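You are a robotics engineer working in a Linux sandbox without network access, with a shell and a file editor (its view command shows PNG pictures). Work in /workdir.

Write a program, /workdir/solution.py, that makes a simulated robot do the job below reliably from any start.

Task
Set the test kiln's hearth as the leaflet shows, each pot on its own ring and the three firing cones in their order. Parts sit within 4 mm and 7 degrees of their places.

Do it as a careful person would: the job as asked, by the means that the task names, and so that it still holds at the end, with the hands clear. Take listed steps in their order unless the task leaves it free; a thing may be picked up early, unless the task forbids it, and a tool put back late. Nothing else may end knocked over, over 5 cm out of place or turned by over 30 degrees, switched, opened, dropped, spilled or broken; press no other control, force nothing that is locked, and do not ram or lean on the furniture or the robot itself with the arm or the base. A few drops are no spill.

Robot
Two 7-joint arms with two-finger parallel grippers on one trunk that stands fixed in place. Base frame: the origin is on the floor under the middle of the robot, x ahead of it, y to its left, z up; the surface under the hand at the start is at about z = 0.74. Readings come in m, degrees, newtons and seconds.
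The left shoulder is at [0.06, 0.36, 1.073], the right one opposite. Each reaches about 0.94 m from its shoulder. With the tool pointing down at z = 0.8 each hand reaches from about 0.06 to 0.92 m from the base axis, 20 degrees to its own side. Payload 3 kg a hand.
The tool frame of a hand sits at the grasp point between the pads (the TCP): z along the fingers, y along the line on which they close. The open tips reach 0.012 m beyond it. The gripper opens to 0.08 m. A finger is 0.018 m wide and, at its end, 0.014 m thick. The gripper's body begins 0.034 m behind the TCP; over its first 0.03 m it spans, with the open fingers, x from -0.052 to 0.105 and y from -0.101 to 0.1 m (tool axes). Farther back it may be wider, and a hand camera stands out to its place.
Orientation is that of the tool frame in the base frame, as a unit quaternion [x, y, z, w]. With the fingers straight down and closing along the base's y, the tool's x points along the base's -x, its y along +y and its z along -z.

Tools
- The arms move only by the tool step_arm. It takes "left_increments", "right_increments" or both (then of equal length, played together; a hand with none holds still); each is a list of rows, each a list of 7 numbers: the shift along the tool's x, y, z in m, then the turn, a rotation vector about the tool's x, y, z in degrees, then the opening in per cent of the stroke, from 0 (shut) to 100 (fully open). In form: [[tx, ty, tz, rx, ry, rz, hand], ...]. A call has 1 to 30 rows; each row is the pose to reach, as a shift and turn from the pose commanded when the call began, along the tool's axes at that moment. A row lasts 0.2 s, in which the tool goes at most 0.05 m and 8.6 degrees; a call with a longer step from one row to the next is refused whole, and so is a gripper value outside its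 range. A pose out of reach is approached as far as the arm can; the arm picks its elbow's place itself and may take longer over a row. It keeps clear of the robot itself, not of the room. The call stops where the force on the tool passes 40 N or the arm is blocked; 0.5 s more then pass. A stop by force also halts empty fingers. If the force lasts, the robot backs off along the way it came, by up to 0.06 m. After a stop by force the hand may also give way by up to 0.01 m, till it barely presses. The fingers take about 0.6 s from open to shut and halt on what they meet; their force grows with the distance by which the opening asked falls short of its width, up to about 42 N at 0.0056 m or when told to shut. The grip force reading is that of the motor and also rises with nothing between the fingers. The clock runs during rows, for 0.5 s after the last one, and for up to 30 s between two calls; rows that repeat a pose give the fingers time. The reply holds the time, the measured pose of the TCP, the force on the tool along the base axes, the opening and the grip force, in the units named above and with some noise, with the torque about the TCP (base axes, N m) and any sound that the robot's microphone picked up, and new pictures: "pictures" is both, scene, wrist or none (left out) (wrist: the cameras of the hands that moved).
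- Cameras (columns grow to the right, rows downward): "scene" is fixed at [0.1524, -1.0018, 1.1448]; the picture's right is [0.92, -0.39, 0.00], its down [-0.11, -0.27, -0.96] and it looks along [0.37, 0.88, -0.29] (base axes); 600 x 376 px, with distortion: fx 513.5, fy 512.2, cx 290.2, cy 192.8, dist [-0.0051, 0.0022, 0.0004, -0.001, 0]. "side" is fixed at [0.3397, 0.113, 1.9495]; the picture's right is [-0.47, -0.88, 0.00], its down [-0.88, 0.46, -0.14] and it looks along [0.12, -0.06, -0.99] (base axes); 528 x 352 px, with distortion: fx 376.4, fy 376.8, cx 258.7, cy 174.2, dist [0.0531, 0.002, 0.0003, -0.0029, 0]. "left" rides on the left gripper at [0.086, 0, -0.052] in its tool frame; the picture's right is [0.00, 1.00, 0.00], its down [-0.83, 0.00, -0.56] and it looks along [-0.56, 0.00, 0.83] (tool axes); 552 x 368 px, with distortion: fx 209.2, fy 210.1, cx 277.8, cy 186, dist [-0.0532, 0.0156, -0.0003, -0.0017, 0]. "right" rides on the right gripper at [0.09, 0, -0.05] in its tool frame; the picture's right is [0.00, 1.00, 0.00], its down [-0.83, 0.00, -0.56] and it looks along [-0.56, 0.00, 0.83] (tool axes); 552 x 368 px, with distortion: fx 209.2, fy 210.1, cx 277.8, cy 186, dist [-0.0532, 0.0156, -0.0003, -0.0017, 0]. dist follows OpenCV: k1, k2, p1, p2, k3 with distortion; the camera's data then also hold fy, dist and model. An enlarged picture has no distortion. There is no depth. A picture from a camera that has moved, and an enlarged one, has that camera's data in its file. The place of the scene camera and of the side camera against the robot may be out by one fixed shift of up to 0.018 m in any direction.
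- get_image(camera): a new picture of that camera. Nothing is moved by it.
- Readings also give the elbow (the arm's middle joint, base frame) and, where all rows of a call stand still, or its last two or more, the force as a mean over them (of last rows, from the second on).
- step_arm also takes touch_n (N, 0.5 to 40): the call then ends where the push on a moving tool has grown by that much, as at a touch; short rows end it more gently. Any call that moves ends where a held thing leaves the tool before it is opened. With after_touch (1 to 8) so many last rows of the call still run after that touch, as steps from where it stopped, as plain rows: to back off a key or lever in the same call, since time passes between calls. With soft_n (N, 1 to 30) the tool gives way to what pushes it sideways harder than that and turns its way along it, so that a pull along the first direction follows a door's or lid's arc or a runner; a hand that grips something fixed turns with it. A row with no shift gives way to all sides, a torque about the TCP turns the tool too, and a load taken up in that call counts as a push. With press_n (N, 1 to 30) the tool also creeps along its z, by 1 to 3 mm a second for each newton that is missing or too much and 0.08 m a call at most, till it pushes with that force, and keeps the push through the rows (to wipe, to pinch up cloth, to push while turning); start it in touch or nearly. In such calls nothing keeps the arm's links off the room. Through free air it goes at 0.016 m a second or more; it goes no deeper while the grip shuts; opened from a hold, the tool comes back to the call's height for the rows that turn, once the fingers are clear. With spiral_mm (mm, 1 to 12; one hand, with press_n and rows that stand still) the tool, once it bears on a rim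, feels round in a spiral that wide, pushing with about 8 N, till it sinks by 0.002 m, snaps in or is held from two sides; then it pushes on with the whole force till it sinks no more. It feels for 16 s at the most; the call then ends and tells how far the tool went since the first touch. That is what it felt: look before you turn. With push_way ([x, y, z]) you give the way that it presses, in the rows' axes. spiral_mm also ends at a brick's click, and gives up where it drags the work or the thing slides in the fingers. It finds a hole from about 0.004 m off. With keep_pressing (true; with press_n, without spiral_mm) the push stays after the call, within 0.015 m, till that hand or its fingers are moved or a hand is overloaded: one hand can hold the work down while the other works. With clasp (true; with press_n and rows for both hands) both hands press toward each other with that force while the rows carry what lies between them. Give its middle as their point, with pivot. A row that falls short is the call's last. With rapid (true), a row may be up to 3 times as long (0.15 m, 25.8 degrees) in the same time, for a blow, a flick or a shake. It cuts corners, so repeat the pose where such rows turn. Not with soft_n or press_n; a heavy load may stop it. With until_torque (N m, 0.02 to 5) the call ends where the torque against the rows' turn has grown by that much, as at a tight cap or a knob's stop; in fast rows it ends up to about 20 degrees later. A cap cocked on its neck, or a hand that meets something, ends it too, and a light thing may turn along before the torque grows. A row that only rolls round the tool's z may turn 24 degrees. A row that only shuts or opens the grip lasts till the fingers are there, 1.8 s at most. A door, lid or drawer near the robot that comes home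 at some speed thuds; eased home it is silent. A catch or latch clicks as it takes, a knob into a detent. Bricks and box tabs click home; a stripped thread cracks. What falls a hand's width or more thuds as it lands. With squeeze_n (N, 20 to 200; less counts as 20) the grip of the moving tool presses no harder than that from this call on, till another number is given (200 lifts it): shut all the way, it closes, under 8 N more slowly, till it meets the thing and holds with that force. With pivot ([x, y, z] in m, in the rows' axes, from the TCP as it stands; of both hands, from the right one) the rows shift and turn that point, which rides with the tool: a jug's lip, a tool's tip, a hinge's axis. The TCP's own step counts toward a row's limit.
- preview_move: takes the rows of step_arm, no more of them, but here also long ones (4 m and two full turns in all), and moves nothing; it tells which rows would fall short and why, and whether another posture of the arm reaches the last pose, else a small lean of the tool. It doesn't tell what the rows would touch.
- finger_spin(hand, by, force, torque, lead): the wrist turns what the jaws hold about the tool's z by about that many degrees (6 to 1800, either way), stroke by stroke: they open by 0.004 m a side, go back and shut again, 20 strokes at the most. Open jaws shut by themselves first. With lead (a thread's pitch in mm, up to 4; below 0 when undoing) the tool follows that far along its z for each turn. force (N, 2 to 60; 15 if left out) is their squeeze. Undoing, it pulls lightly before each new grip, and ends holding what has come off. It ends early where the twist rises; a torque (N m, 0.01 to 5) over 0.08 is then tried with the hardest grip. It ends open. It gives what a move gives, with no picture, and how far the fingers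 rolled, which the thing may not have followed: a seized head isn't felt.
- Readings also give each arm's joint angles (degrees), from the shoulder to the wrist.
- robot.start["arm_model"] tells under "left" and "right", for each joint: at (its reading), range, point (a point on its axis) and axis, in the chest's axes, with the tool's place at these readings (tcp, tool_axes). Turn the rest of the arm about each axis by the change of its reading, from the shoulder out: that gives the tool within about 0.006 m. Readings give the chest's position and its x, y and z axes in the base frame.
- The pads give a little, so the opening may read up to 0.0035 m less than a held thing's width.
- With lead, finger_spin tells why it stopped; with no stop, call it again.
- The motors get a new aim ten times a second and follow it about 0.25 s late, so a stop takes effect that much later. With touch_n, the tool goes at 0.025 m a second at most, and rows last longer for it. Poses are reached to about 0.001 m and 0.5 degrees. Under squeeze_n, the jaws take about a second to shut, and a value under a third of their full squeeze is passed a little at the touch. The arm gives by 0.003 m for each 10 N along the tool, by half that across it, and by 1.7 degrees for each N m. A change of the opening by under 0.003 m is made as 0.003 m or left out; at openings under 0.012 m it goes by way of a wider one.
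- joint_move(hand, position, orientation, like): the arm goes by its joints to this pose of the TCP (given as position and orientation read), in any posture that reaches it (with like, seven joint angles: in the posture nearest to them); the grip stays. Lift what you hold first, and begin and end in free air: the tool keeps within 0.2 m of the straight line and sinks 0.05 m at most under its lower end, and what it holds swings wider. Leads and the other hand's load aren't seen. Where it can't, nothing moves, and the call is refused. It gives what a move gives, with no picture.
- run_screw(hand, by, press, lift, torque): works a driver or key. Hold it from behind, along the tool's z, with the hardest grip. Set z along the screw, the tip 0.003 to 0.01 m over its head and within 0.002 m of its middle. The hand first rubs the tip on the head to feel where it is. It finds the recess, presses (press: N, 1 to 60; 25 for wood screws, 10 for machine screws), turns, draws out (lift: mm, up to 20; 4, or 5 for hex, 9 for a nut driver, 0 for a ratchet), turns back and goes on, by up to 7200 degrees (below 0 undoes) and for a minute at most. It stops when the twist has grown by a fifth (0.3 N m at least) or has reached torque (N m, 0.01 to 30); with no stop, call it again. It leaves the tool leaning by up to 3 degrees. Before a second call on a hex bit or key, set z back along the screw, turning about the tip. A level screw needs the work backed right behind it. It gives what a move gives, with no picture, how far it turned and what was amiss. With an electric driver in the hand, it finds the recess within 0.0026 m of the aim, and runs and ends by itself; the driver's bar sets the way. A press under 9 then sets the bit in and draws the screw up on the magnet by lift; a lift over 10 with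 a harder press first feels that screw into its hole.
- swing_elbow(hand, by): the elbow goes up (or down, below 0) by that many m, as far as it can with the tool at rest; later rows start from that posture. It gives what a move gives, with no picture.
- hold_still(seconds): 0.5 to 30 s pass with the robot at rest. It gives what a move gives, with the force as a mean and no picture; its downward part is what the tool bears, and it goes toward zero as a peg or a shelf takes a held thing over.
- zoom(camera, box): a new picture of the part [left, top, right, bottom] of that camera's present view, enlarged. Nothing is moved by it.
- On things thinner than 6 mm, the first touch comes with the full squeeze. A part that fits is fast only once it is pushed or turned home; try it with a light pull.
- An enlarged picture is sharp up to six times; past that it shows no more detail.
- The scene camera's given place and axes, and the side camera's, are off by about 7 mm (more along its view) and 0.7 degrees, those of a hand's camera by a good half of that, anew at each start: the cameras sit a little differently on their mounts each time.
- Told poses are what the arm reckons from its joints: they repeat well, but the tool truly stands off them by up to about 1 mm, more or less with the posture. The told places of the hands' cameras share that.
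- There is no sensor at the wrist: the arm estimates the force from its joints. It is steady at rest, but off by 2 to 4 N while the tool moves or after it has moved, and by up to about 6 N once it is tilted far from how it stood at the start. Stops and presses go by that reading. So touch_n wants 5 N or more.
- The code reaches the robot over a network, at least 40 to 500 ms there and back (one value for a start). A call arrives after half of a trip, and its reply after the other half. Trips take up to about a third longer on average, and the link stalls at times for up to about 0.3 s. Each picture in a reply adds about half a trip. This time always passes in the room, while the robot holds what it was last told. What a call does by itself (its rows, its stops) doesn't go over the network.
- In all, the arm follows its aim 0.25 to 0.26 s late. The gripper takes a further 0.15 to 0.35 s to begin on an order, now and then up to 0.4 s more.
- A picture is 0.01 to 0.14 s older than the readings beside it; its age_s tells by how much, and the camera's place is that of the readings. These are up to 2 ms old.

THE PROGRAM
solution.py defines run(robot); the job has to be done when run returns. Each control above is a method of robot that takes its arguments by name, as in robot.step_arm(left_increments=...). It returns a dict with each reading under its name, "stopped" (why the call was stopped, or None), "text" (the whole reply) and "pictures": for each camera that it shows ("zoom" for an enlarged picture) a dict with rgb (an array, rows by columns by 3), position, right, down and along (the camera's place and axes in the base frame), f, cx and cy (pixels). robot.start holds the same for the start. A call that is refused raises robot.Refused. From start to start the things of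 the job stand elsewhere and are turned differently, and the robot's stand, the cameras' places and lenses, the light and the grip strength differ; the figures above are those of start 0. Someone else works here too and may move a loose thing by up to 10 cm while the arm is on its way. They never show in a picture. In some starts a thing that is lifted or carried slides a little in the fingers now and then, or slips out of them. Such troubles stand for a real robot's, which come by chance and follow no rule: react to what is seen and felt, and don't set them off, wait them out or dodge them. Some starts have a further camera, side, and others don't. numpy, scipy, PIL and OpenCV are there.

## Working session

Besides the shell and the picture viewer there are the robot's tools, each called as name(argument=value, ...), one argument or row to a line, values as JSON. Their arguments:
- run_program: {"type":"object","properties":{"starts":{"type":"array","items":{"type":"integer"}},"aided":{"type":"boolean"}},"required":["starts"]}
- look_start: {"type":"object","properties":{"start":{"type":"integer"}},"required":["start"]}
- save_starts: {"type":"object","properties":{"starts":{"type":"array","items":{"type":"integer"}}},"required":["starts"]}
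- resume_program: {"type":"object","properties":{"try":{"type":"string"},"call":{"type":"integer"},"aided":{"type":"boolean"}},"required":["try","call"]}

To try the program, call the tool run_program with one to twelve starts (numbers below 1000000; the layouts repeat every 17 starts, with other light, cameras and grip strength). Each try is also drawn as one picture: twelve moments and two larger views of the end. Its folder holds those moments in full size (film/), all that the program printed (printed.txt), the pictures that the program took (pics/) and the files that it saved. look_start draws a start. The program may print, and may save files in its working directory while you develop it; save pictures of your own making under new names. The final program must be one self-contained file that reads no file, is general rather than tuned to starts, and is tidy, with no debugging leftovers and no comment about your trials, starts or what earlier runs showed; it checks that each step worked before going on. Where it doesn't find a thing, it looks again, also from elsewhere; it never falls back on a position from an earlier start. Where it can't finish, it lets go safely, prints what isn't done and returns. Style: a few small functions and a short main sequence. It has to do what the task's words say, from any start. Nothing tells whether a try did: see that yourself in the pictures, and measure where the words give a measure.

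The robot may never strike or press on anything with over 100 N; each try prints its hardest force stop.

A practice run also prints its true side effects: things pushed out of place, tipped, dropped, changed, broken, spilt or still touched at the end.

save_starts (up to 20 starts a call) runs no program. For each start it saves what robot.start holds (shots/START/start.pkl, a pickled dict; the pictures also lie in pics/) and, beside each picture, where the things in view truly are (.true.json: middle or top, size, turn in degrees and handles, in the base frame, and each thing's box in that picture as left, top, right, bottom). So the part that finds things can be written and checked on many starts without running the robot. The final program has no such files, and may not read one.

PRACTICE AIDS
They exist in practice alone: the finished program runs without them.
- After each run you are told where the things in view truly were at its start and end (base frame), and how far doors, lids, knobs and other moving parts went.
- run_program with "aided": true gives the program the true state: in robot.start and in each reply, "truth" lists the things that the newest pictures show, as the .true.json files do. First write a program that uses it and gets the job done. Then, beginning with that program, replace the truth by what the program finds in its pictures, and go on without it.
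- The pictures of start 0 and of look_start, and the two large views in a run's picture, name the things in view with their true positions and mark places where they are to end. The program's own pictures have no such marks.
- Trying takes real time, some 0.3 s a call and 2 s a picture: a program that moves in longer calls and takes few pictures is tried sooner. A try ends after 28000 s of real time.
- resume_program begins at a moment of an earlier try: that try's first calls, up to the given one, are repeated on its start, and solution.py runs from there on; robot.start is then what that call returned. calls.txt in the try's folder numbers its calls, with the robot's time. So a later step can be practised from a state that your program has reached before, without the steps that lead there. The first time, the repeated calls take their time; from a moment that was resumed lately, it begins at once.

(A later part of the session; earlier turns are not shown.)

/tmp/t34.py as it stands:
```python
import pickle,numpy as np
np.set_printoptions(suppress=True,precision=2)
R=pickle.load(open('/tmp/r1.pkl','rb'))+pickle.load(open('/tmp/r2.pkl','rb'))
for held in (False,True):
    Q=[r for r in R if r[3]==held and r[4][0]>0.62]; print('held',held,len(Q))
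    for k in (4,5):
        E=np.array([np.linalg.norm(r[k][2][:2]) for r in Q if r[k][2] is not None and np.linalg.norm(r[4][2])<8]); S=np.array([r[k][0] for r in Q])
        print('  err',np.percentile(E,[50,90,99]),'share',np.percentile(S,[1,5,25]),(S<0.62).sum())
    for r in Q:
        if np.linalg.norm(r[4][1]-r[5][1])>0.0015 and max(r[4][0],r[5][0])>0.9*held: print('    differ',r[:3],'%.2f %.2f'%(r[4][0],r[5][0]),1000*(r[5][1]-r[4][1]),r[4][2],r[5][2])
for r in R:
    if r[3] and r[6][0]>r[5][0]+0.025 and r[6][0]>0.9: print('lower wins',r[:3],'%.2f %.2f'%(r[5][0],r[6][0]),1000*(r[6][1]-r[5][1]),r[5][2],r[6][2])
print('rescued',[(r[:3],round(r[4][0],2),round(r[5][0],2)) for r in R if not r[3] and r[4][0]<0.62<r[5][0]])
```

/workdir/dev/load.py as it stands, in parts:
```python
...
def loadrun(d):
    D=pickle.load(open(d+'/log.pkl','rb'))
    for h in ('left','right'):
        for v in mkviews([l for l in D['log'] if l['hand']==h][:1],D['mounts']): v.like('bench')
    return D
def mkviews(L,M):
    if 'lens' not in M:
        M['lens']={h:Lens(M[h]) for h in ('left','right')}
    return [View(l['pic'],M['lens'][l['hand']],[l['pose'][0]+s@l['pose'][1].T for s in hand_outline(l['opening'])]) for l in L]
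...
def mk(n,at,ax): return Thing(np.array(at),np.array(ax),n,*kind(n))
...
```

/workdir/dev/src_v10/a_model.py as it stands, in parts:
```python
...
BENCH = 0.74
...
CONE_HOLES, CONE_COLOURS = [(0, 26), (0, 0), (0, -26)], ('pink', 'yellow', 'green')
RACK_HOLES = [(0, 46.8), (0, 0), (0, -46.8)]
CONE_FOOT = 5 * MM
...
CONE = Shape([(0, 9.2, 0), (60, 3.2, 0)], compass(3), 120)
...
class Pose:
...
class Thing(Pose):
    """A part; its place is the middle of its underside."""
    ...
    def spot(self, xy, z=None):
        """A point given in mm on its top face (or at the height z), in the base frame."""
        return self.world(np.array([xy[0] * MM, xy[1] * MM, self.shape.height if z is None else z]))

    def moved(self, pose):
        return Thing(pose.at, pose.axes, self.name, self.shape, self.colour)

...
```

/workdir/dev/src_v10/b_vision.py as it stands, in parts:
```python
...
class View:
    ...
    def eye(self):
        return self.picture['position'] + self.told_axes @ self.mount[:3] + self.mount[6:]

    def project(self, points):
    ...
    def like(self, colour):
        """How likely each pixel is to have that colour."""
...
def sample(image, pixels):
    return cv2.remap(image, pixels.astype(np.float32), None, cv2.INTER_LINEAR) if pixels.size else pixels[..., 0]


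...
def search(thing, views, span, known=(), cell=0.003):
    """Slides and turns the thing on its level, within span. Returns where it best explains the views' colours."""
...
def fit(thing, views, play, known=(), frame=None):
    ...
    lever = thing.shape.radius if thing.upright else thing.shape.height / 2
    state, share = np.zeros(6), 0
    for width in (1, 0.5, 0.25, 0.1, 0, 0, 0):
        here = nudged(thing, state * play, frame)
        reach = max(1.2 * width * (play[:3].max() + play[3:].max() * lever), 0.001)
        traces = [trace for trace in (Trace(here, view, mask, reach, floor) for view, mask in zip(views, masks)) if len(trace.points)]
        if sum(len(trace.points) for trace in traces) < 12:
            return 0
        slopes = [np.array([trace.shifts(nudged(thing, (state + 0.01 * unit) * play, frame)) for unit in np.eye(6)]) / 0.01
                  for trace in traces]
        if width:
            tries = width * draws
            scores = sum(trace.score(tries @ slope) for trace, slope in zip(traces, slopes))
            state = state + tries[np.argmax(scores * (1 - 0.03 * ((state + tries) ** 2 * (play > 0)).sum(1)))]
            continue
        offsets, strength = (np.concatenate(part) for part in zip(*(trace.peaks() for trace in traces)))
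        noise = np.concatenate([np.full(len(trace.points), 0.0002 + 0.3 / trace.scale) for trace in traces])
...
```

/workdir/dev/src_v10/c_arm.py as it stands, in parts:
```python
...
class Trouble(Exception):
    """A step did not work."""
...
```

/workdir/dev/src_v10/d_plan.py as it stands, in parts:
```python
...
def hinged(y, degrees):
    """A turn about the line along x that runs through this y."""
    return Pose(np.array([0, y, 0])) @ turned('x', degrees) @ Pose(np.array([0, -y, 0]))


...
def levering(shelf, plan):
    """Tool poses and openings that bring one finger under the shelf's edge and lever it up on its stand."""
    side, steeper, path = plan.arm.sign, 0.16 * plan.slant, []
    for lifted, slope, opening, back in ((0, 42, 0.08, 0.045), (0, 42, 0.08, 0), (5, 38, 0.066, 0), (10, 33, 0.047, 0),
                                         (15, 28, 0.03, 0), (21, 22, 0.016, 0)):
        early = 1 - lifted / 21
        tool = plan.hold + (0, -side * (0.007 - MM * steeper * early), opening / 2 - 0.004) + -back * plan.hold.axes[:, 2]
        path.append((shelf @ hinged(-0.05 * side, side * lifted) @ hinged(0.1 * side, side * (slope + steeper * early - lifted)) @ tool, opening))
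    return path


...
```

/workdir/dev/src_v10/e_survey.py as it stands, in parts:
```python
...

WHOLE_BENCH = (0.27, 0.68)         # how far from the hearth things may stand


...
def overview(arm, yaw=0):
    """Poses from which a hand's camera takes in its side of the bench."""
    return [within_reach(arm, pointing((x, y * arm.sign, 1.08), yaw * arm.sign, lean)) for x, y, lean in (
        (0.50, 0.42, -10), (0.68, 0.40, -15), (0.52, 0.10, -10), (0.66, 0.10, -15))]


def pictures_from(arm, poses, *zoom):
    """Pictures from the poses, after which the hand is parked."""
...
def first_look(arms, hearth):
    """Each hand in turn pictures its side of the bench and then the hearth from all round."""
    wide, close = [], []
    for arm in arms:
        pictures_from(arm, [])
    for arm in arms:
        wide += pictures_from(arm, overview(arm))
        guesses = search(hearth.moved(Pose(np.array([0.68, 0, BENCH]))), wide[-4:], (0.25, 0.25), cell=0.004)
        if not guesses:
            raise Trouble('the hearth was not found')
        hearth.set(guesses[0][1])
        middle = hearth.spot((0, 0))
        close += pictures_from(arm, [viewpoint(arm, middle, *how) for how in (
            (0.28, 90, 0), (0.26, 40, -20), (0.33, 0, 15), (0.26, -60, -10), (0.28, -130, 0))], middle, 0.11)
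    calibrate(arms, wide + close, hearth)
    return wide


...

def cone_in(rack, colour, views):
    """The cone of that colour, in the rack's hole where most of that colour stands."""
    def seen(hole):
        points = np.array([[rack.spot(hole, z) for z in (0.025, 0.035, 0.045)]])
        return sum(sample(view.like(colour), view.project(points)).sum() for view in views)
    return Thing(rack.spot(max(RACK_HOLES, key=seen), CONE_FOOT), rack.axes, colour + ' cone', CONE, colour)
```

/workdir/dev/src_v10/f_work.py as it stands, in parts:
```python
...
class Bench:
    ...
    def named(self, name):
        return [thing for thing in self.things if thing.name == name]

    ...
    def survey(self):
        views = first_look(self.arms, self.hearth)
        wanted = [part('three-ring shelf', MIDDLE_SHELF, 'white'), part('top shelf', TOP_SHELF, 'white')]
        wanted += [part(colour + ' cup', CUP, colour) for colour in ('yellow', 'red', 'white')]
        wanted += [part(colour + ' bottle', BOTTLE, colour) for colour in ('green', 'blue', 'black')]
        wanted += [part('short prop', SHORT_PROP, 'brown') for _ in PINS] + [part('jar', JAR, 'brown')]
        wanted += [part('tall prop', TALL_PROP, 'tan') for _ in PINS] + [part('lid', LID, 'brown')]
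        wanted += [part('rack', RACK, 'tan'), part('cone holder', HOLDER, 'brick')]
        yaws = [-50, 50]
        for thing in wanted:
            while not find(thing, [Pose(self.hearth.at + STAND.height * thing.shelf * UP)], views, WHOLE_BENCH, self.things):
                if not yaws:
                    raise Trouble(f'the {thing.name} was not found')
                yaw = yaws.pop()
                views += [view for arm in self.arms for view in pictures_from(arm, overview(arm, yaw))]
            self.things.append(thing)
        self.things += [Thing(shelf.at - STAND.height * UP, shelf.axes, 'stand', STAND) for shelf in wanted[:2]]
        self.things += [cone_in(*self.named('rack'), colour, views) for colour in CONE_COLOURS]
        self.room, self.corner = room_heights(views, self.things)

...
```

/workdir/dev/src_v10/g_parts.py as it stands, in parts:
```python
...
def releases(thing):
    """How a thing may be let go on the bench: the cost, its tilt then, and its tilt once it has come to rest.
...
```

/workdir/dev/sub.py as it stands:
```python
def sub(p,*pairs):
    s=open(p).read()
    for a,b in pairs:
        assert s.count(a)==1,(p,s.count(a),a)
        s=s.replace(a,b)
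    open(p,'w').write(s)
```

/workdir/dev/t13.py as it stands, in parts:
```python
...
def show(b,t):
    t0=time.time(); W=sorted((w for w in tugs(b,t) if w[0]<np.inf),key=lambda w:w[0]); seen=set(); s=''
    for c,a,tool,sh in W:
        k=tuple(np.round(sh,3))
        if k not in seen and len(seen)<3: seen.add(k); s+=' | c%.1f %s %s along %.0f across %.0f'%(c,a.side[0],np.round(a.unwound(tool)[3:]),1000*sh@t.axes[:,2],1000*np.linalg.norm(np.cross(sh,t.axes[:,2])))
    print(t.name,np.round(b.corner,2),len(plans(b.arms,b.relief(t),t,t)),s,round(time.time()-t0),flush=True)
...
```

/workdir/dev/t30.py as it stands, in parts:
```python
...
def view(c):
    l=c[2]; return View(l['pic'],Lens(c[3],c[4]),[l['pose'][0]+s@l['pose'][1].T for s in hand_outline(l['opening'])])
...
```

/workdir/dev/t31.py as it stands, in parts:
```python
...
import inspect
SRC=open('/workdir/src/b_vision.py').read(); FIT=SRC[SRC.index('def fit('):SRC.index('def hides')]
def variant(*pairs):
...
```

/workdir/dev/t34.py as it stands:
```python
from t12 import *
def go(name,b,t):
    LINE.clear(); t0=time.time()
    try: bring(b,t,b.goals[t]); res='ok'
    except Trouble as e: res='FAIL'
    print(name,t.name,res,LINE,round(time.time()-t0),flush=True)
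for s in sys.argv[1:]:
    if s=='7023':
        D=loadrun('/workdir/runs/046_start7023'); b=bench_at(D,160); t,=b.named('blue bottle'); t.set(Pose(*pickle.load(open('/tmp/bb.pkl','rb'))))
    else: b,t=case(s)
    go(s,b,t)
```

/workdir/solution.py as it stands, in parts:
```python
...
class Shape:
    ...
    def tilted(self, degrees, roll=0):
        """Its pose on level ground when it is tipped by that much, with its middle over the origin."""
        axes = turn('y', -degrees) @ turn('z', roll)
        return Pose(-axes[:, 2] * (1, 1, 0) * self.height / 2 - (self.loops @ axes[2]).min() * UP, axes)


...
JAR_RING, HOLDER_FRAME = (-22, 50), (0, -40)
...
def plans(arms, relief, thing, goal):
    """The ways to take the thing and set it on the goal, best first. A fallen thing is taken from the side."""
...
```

View /tmp/m.png

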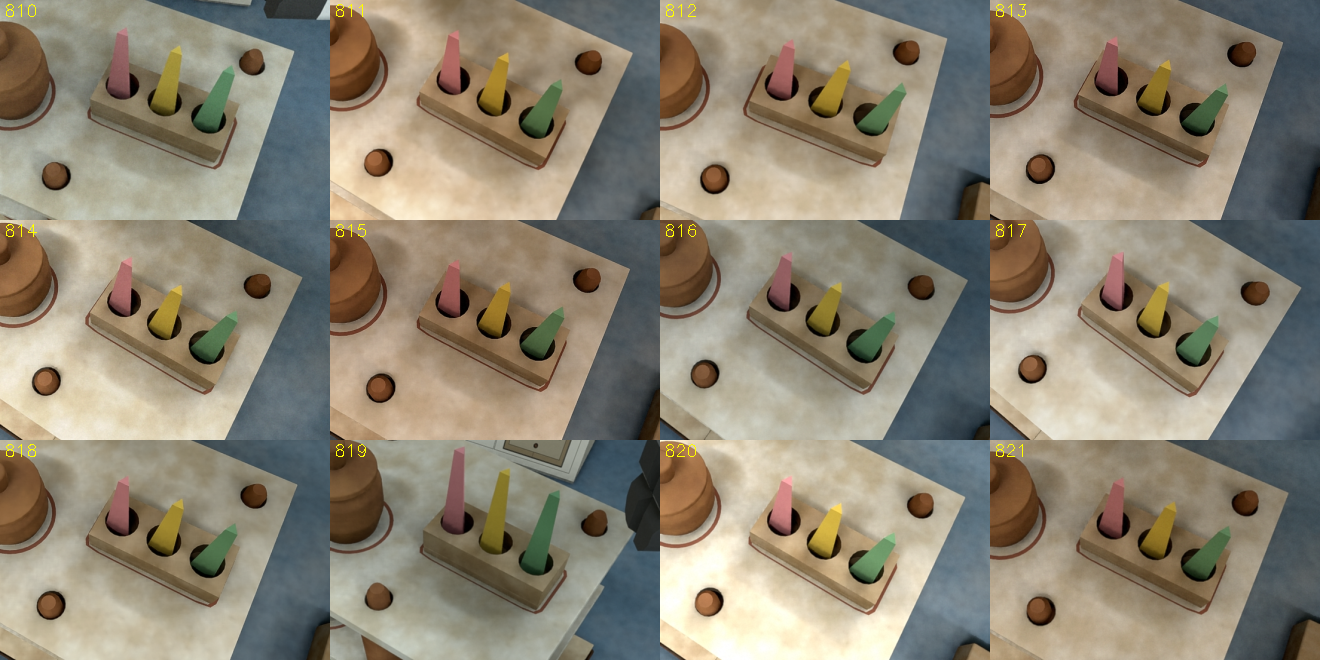

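```bash
cd /workdir; python3 - <<'E'
import sys; sys.path.insert(0,'dev')
from sub import sub
sub('src/e_survey.py',
("""        wide += pictures_from(arm, overview(arm))
        guesses = search(hearth.moved(Pose(np.array([0.68, 0, BENCH]))), wide[-4:], (0.25, 0.25), cell=0.004)
        if not guesses:
            raise Trouble('the hearth was not found')
""","""        for yaw in OVERVIEW_YAWS:
            wide += pictures_from(arm, overview(arm, yaw))
            if guesses := search(hearth.moved(Pose(AHEAD)), wide[-4:], (0.25, 0.25), cell=0.004):
                break
        else:
            raise Trouble('the hearth was not found')
"""),
("WHOLE_BENCH = (0.27, 0.68)         # how far from the hearth things may stand\n",
 "AHEAD = np.array([0.68, 0, BENCH])        # the middle of the area that is searched for the hearth\nWHOLE_BENCH = (0.27, 0.68)                # how far from the hearth things may stand\nOVERVIEW_YAWS = (0, 50, -50)              # of the hand, for a first look and for further ones\n"),
('''def cone_in(rack, colour, views):
    """The cone of that colour, in the rack's hole where most of that colour stands."""
    def seen(hole):
        points = np.array([[rack.spot(hole, z) for z in (0.025, 0.035, 0.045)]])
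        return sum(sample(view.like(colour), view.project(points)).sum() for view in views)
    return Thing(rack.spot(max(RACK_HOLES, key=seen), CONE_FOOT), rack.axes, colour + ' cone', CONE, colour)
''','''def cones_in(rack, views):
    """The cones, shared out over the rack's holes as the colours above these show."""
    def seen(colour, hole):
        points = np.array([[rack.spot(hole, z) for z in (0.025, 0.035, 0.045)]])
        return sum(sample(view.like(colour), view.project(points)).sum() for view in views)
    holes = max(itertools.permutations(RACK_HOLES), key=lambda order: sum(map(seen, CONE_COLOURS, order)))
    return [Thing(rack.spot(hole, CONE_FOOT), rack.axes, colour + ' cone', CONE, colour) for colour, hole in zip(CONE_COLOURS, holes)]
'''))
sub('src/f_work.py',
("        yaws = [-50, 50]\n","        yaws = list(OVERVIEW_YAWS[1:])\n"),
("yaw = yaws.pop()","yaw = yaws.pop(0)"),
("self.things += [cone_in(*self.named('rack'), colour, views) for colour in CONE_COLOURS]","self.things += cones_in(*self.named('rack'), views)"))
sub('src/b_vision.py',("(state + 0.01 * unit) * play, frame)) for unit in np.eye(6)]","(state + 0.01 * axis) * play, frame)) for axis in np.eye(6)]"))
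E
cat > /tmp/t41.py <<'E'
import sys; sys.path.insert(0,'/workdir/dev')
from load import *
for d in sorted(glob.glob('/workdir/runs/04[57]_*')+glob.glob('/workdir/runs/050_*')):
    D=loadrun(d); S=D['states'][min(D['states'])]; T=[mk(*t) for t in S['things']]
    V=mkviews([l for l in D['log'] if 'dist' in l['pic']][:8],D['mounts'])
    if min(D['states'])>50: continue
    rack,=[t for t in T if t.name=='rack']; C=cones_in(rack,V)
    def seen(colour, hole):
        points = np.array([[rack.spot(hole, z) for z in (0.025, 0.035, 0.045)]])
        return sum(sample(view.like(colour), view.project(points)).sum() for view in V)
    sc=sorted((sum(map(seen,CONE_COLOURS,o)) for o in itertools.permutations(RACK_HOLES)),reverse=True)
    print(d[-4:],max(np.linalg.norm(c.at-[t for t in T if t.name==c.name][0].at) for c in C)<1e-6,'%.0f/%.0f'%tuple(sc[:2]),end=' | ')
E
OMP_NUM_THREADS=1 python3 /tmp/t41.py; python3 -m pyflakes --version; cat src/[a-z]_*.py > /tmp/clean.py; awk '{ if (length($0)>135) print FILENAME": "FNR": "length($0) }' /tmp/clean.py; python3 - <<'E'
import ast,re
s=open('/tmp/clean.py').read(); t=ast.parse(s)
names=[n.name for n in ast.walk(t) if isinstance(n,(ast.FunctionDef,ast.ClassDef))]+[x.id for n in t.body if isinstance(n,ast.Assign) for tg in n.targets for x in ast.walk(tg) if isinstance(x,ast.Name)]+[a.asname or a.name for n in t.body if isinstance(n,(ast.Import,ast.ImportFrom)) for a in n.names]
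print('unused',[n for n in names if len(re.findall(r'\b'+n+r'\b',s))<2 and not n.startswith('__')])
print(sorted(((n.end_lineno-n.lineno+1,n.name) for n in ast.walk(t) if isinstance(n,ast.FunctionDef)),reverse=True)[:8])
print([l for l in s.splitlines() if re.search(r'\b(trial|start \d|debug|run \d|earlier run|open\()',l)])
E
```

```text
t600 True 55/20 | t602 True 67/24 | t603 True 64/24 | t604 True 43/15 | t605 True 29/11 | t606 True 60/21 | t607 True 62/24 | t608 True 55/19 | t609 True 55/19 | t610 True 41/15 | t611 True 53/18 | 7018 True 55/19 | 7023 True 53/19 | t800 True 36/13 | t801 True 53/18 | t802 True 70/24 | t803 True 63/24 | t804 True 55/20 | t806 True 67/24 | t807 True 67/24 | t808 True 30/11 | t809 True 28/10 | t810 True 59/21 | t811 True 64/24 | t812 True 55/20 | t813 True 55/19 | t814 True 40/14 | t815 True 53/18 | t816 True 48/17 | t817 True 33/12 | t818 True 54/19 | t819 True 69/24 | t820 True 63/24 | t821 True 56/21 | /tmp/clean.py: 910: 146
/tmp/clean.py: 1483: 140
/tmp/clean.py: 1586: 136
unused []
[(36, 'fit'), (26, 'search'), (25, 'put_shelf'), (25, 'put'), (22, 'outline'), (21, 'make_room'), (20, 'take_shelf'), (20, 'plans')]
[]
python3.13: No module named pyflakes
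```

```bash
cd /workdir; python3 - <<'E'
import sys; sys.path.insert(0,'dev')
from sub import sub
sub('src/d_plan.py',("        path.append((shelf @ hinged(-0.05 * side, side * lifted) @ hinged(0.1 * side, side * (slope + steeper * early - lifted)) @ tool, opening))\n",
"        tipped = shelf @ hinged(-0.05 * side, side * lifted)\n        path.append((tipped @ hinged(0.1 * side, side * (slope + steeper * early - lifted)) @ tool, opening))\n"))
E
sed -n '1483p;1586p' /tmp/clean.py
```

```text
            onward = there and plans(bench.arms, then, rested, spot @ shape.tilted(releases(rested)[-2][1]) if rest else bench.goals[thing])
             ('cone holder', third, [HOLDER_FRAME]), ('jar', third, [JAR_RING]), ('lid', third + JAR.height - ENGAGES[LID], [JAR_RING])]
```

```bash
cd /workdir; python3 - <<'E'
import sys; sys.path.insert(0,'dev')
from sub import sub
sub('src/g_parts.py',
("            onward = there and plans(bench.arms, then, rested, spot @ shape.tilted(releases(rested)[-2][1]) if rest else bench.goals[thing])\n",
 "            next_goal = spot @ shape.tilted(releases(rested)[-2][1]) if rest else bench.goals[thing]\n            onward = there and plans(bench.arms, then, rested, next_goal)\n"),
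("('jar', third, [JAR_RING]), ('lid', third","('jar', third, [JAR_RING]),\n             ('lid', third"))
E
cd dev; export OMP_NUM_THREADS=1; (timeout 500 python3 t34.py 7023 2_23 1_14 > /tmp/o1 2>&1 & timeout 500 python3 t18.py 6 11 2 > /tmp/o2 2>&1; wait); cat /tmp/o1 /tmp/o2 | cut -c1-200; cd ..; cp -r src dev/src_v11; cat src/[a-z]_*.py > solution.py; python3 -m py_compile solution.py; wc -l solution.py; grep -n "pickle\|open(\|truth" solution.py; md5sum solution.py; cat dev/last.py
```

```text
7023 blue bottle ok ['tug blue bottle c15 [-90.  -6.]', 'blue bottle ->15 (0.85 -0.12) c8'] 12
2_23 blue bottle ok ['tug blue bottle c9 [-40.  -1.]', 'blue bottle ->88 (0.49 -0.26) c7', 'blue bottle ->0 (0.41 -0.25) c6'] 21
1_14 green bottle ok ['tug green bottle c19 [ 42. -80.]', 'green bottle ->88 (0.90 -0.51) c9', 'green bottle ->0 (0.66 -0.56) c9'] 20
L6 ok ['tug cone holder c14 [-38. -13.]', 'cone holder ->0 (0.62 -0.40) c10', 'lid ->0 (0.75 -0.58) c3'] 12
L11 ok ['cone holder ->0 (0.64 0.15) c16', 'lid ->0 (0.60 -0.45) c0', 'yellow cone c10'] 8
L2 ok ['short prop ->0 (0.56 0.39) c0', 'lid ->0 (0.70 -0.63) c8'] 8
1620 solution.py
7d3e98b89a14d728d3418c7e87c770a6  solution.py
# montage of the last n pictures of a run (clean builds)
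import sys,glob,cv2,numpy as np,os
d='/workdir/runs/'+sys.argv[1]; n=int(sys.argv[2]); skip=int(sys.argv[3]) if len(sys.argv)>3 else 0
fs=sorted(glob.glob(d+'/pics/*.png'))
fs=fs[len(fs)-n-skip:len(fs)-skip]
ims=[]
for f in fs:
    im=cv2.resize(cv2.imread(f)[::-1,::-1].copy(),(450,300),interpolation=cv2.INTER_AREA); cv2.putText(im,os.path.basename(f),(4,16),0,0.55,(0,255,255),1); ims.append(im)
while len(ims)%3: ims.append(np.zeros_like(ims[0]))
cv2.imwrite('/tmp/m.png',np.vstack([np.hstack(ims[i:i+3]) for i in range(0,len(ims),3)]))
```

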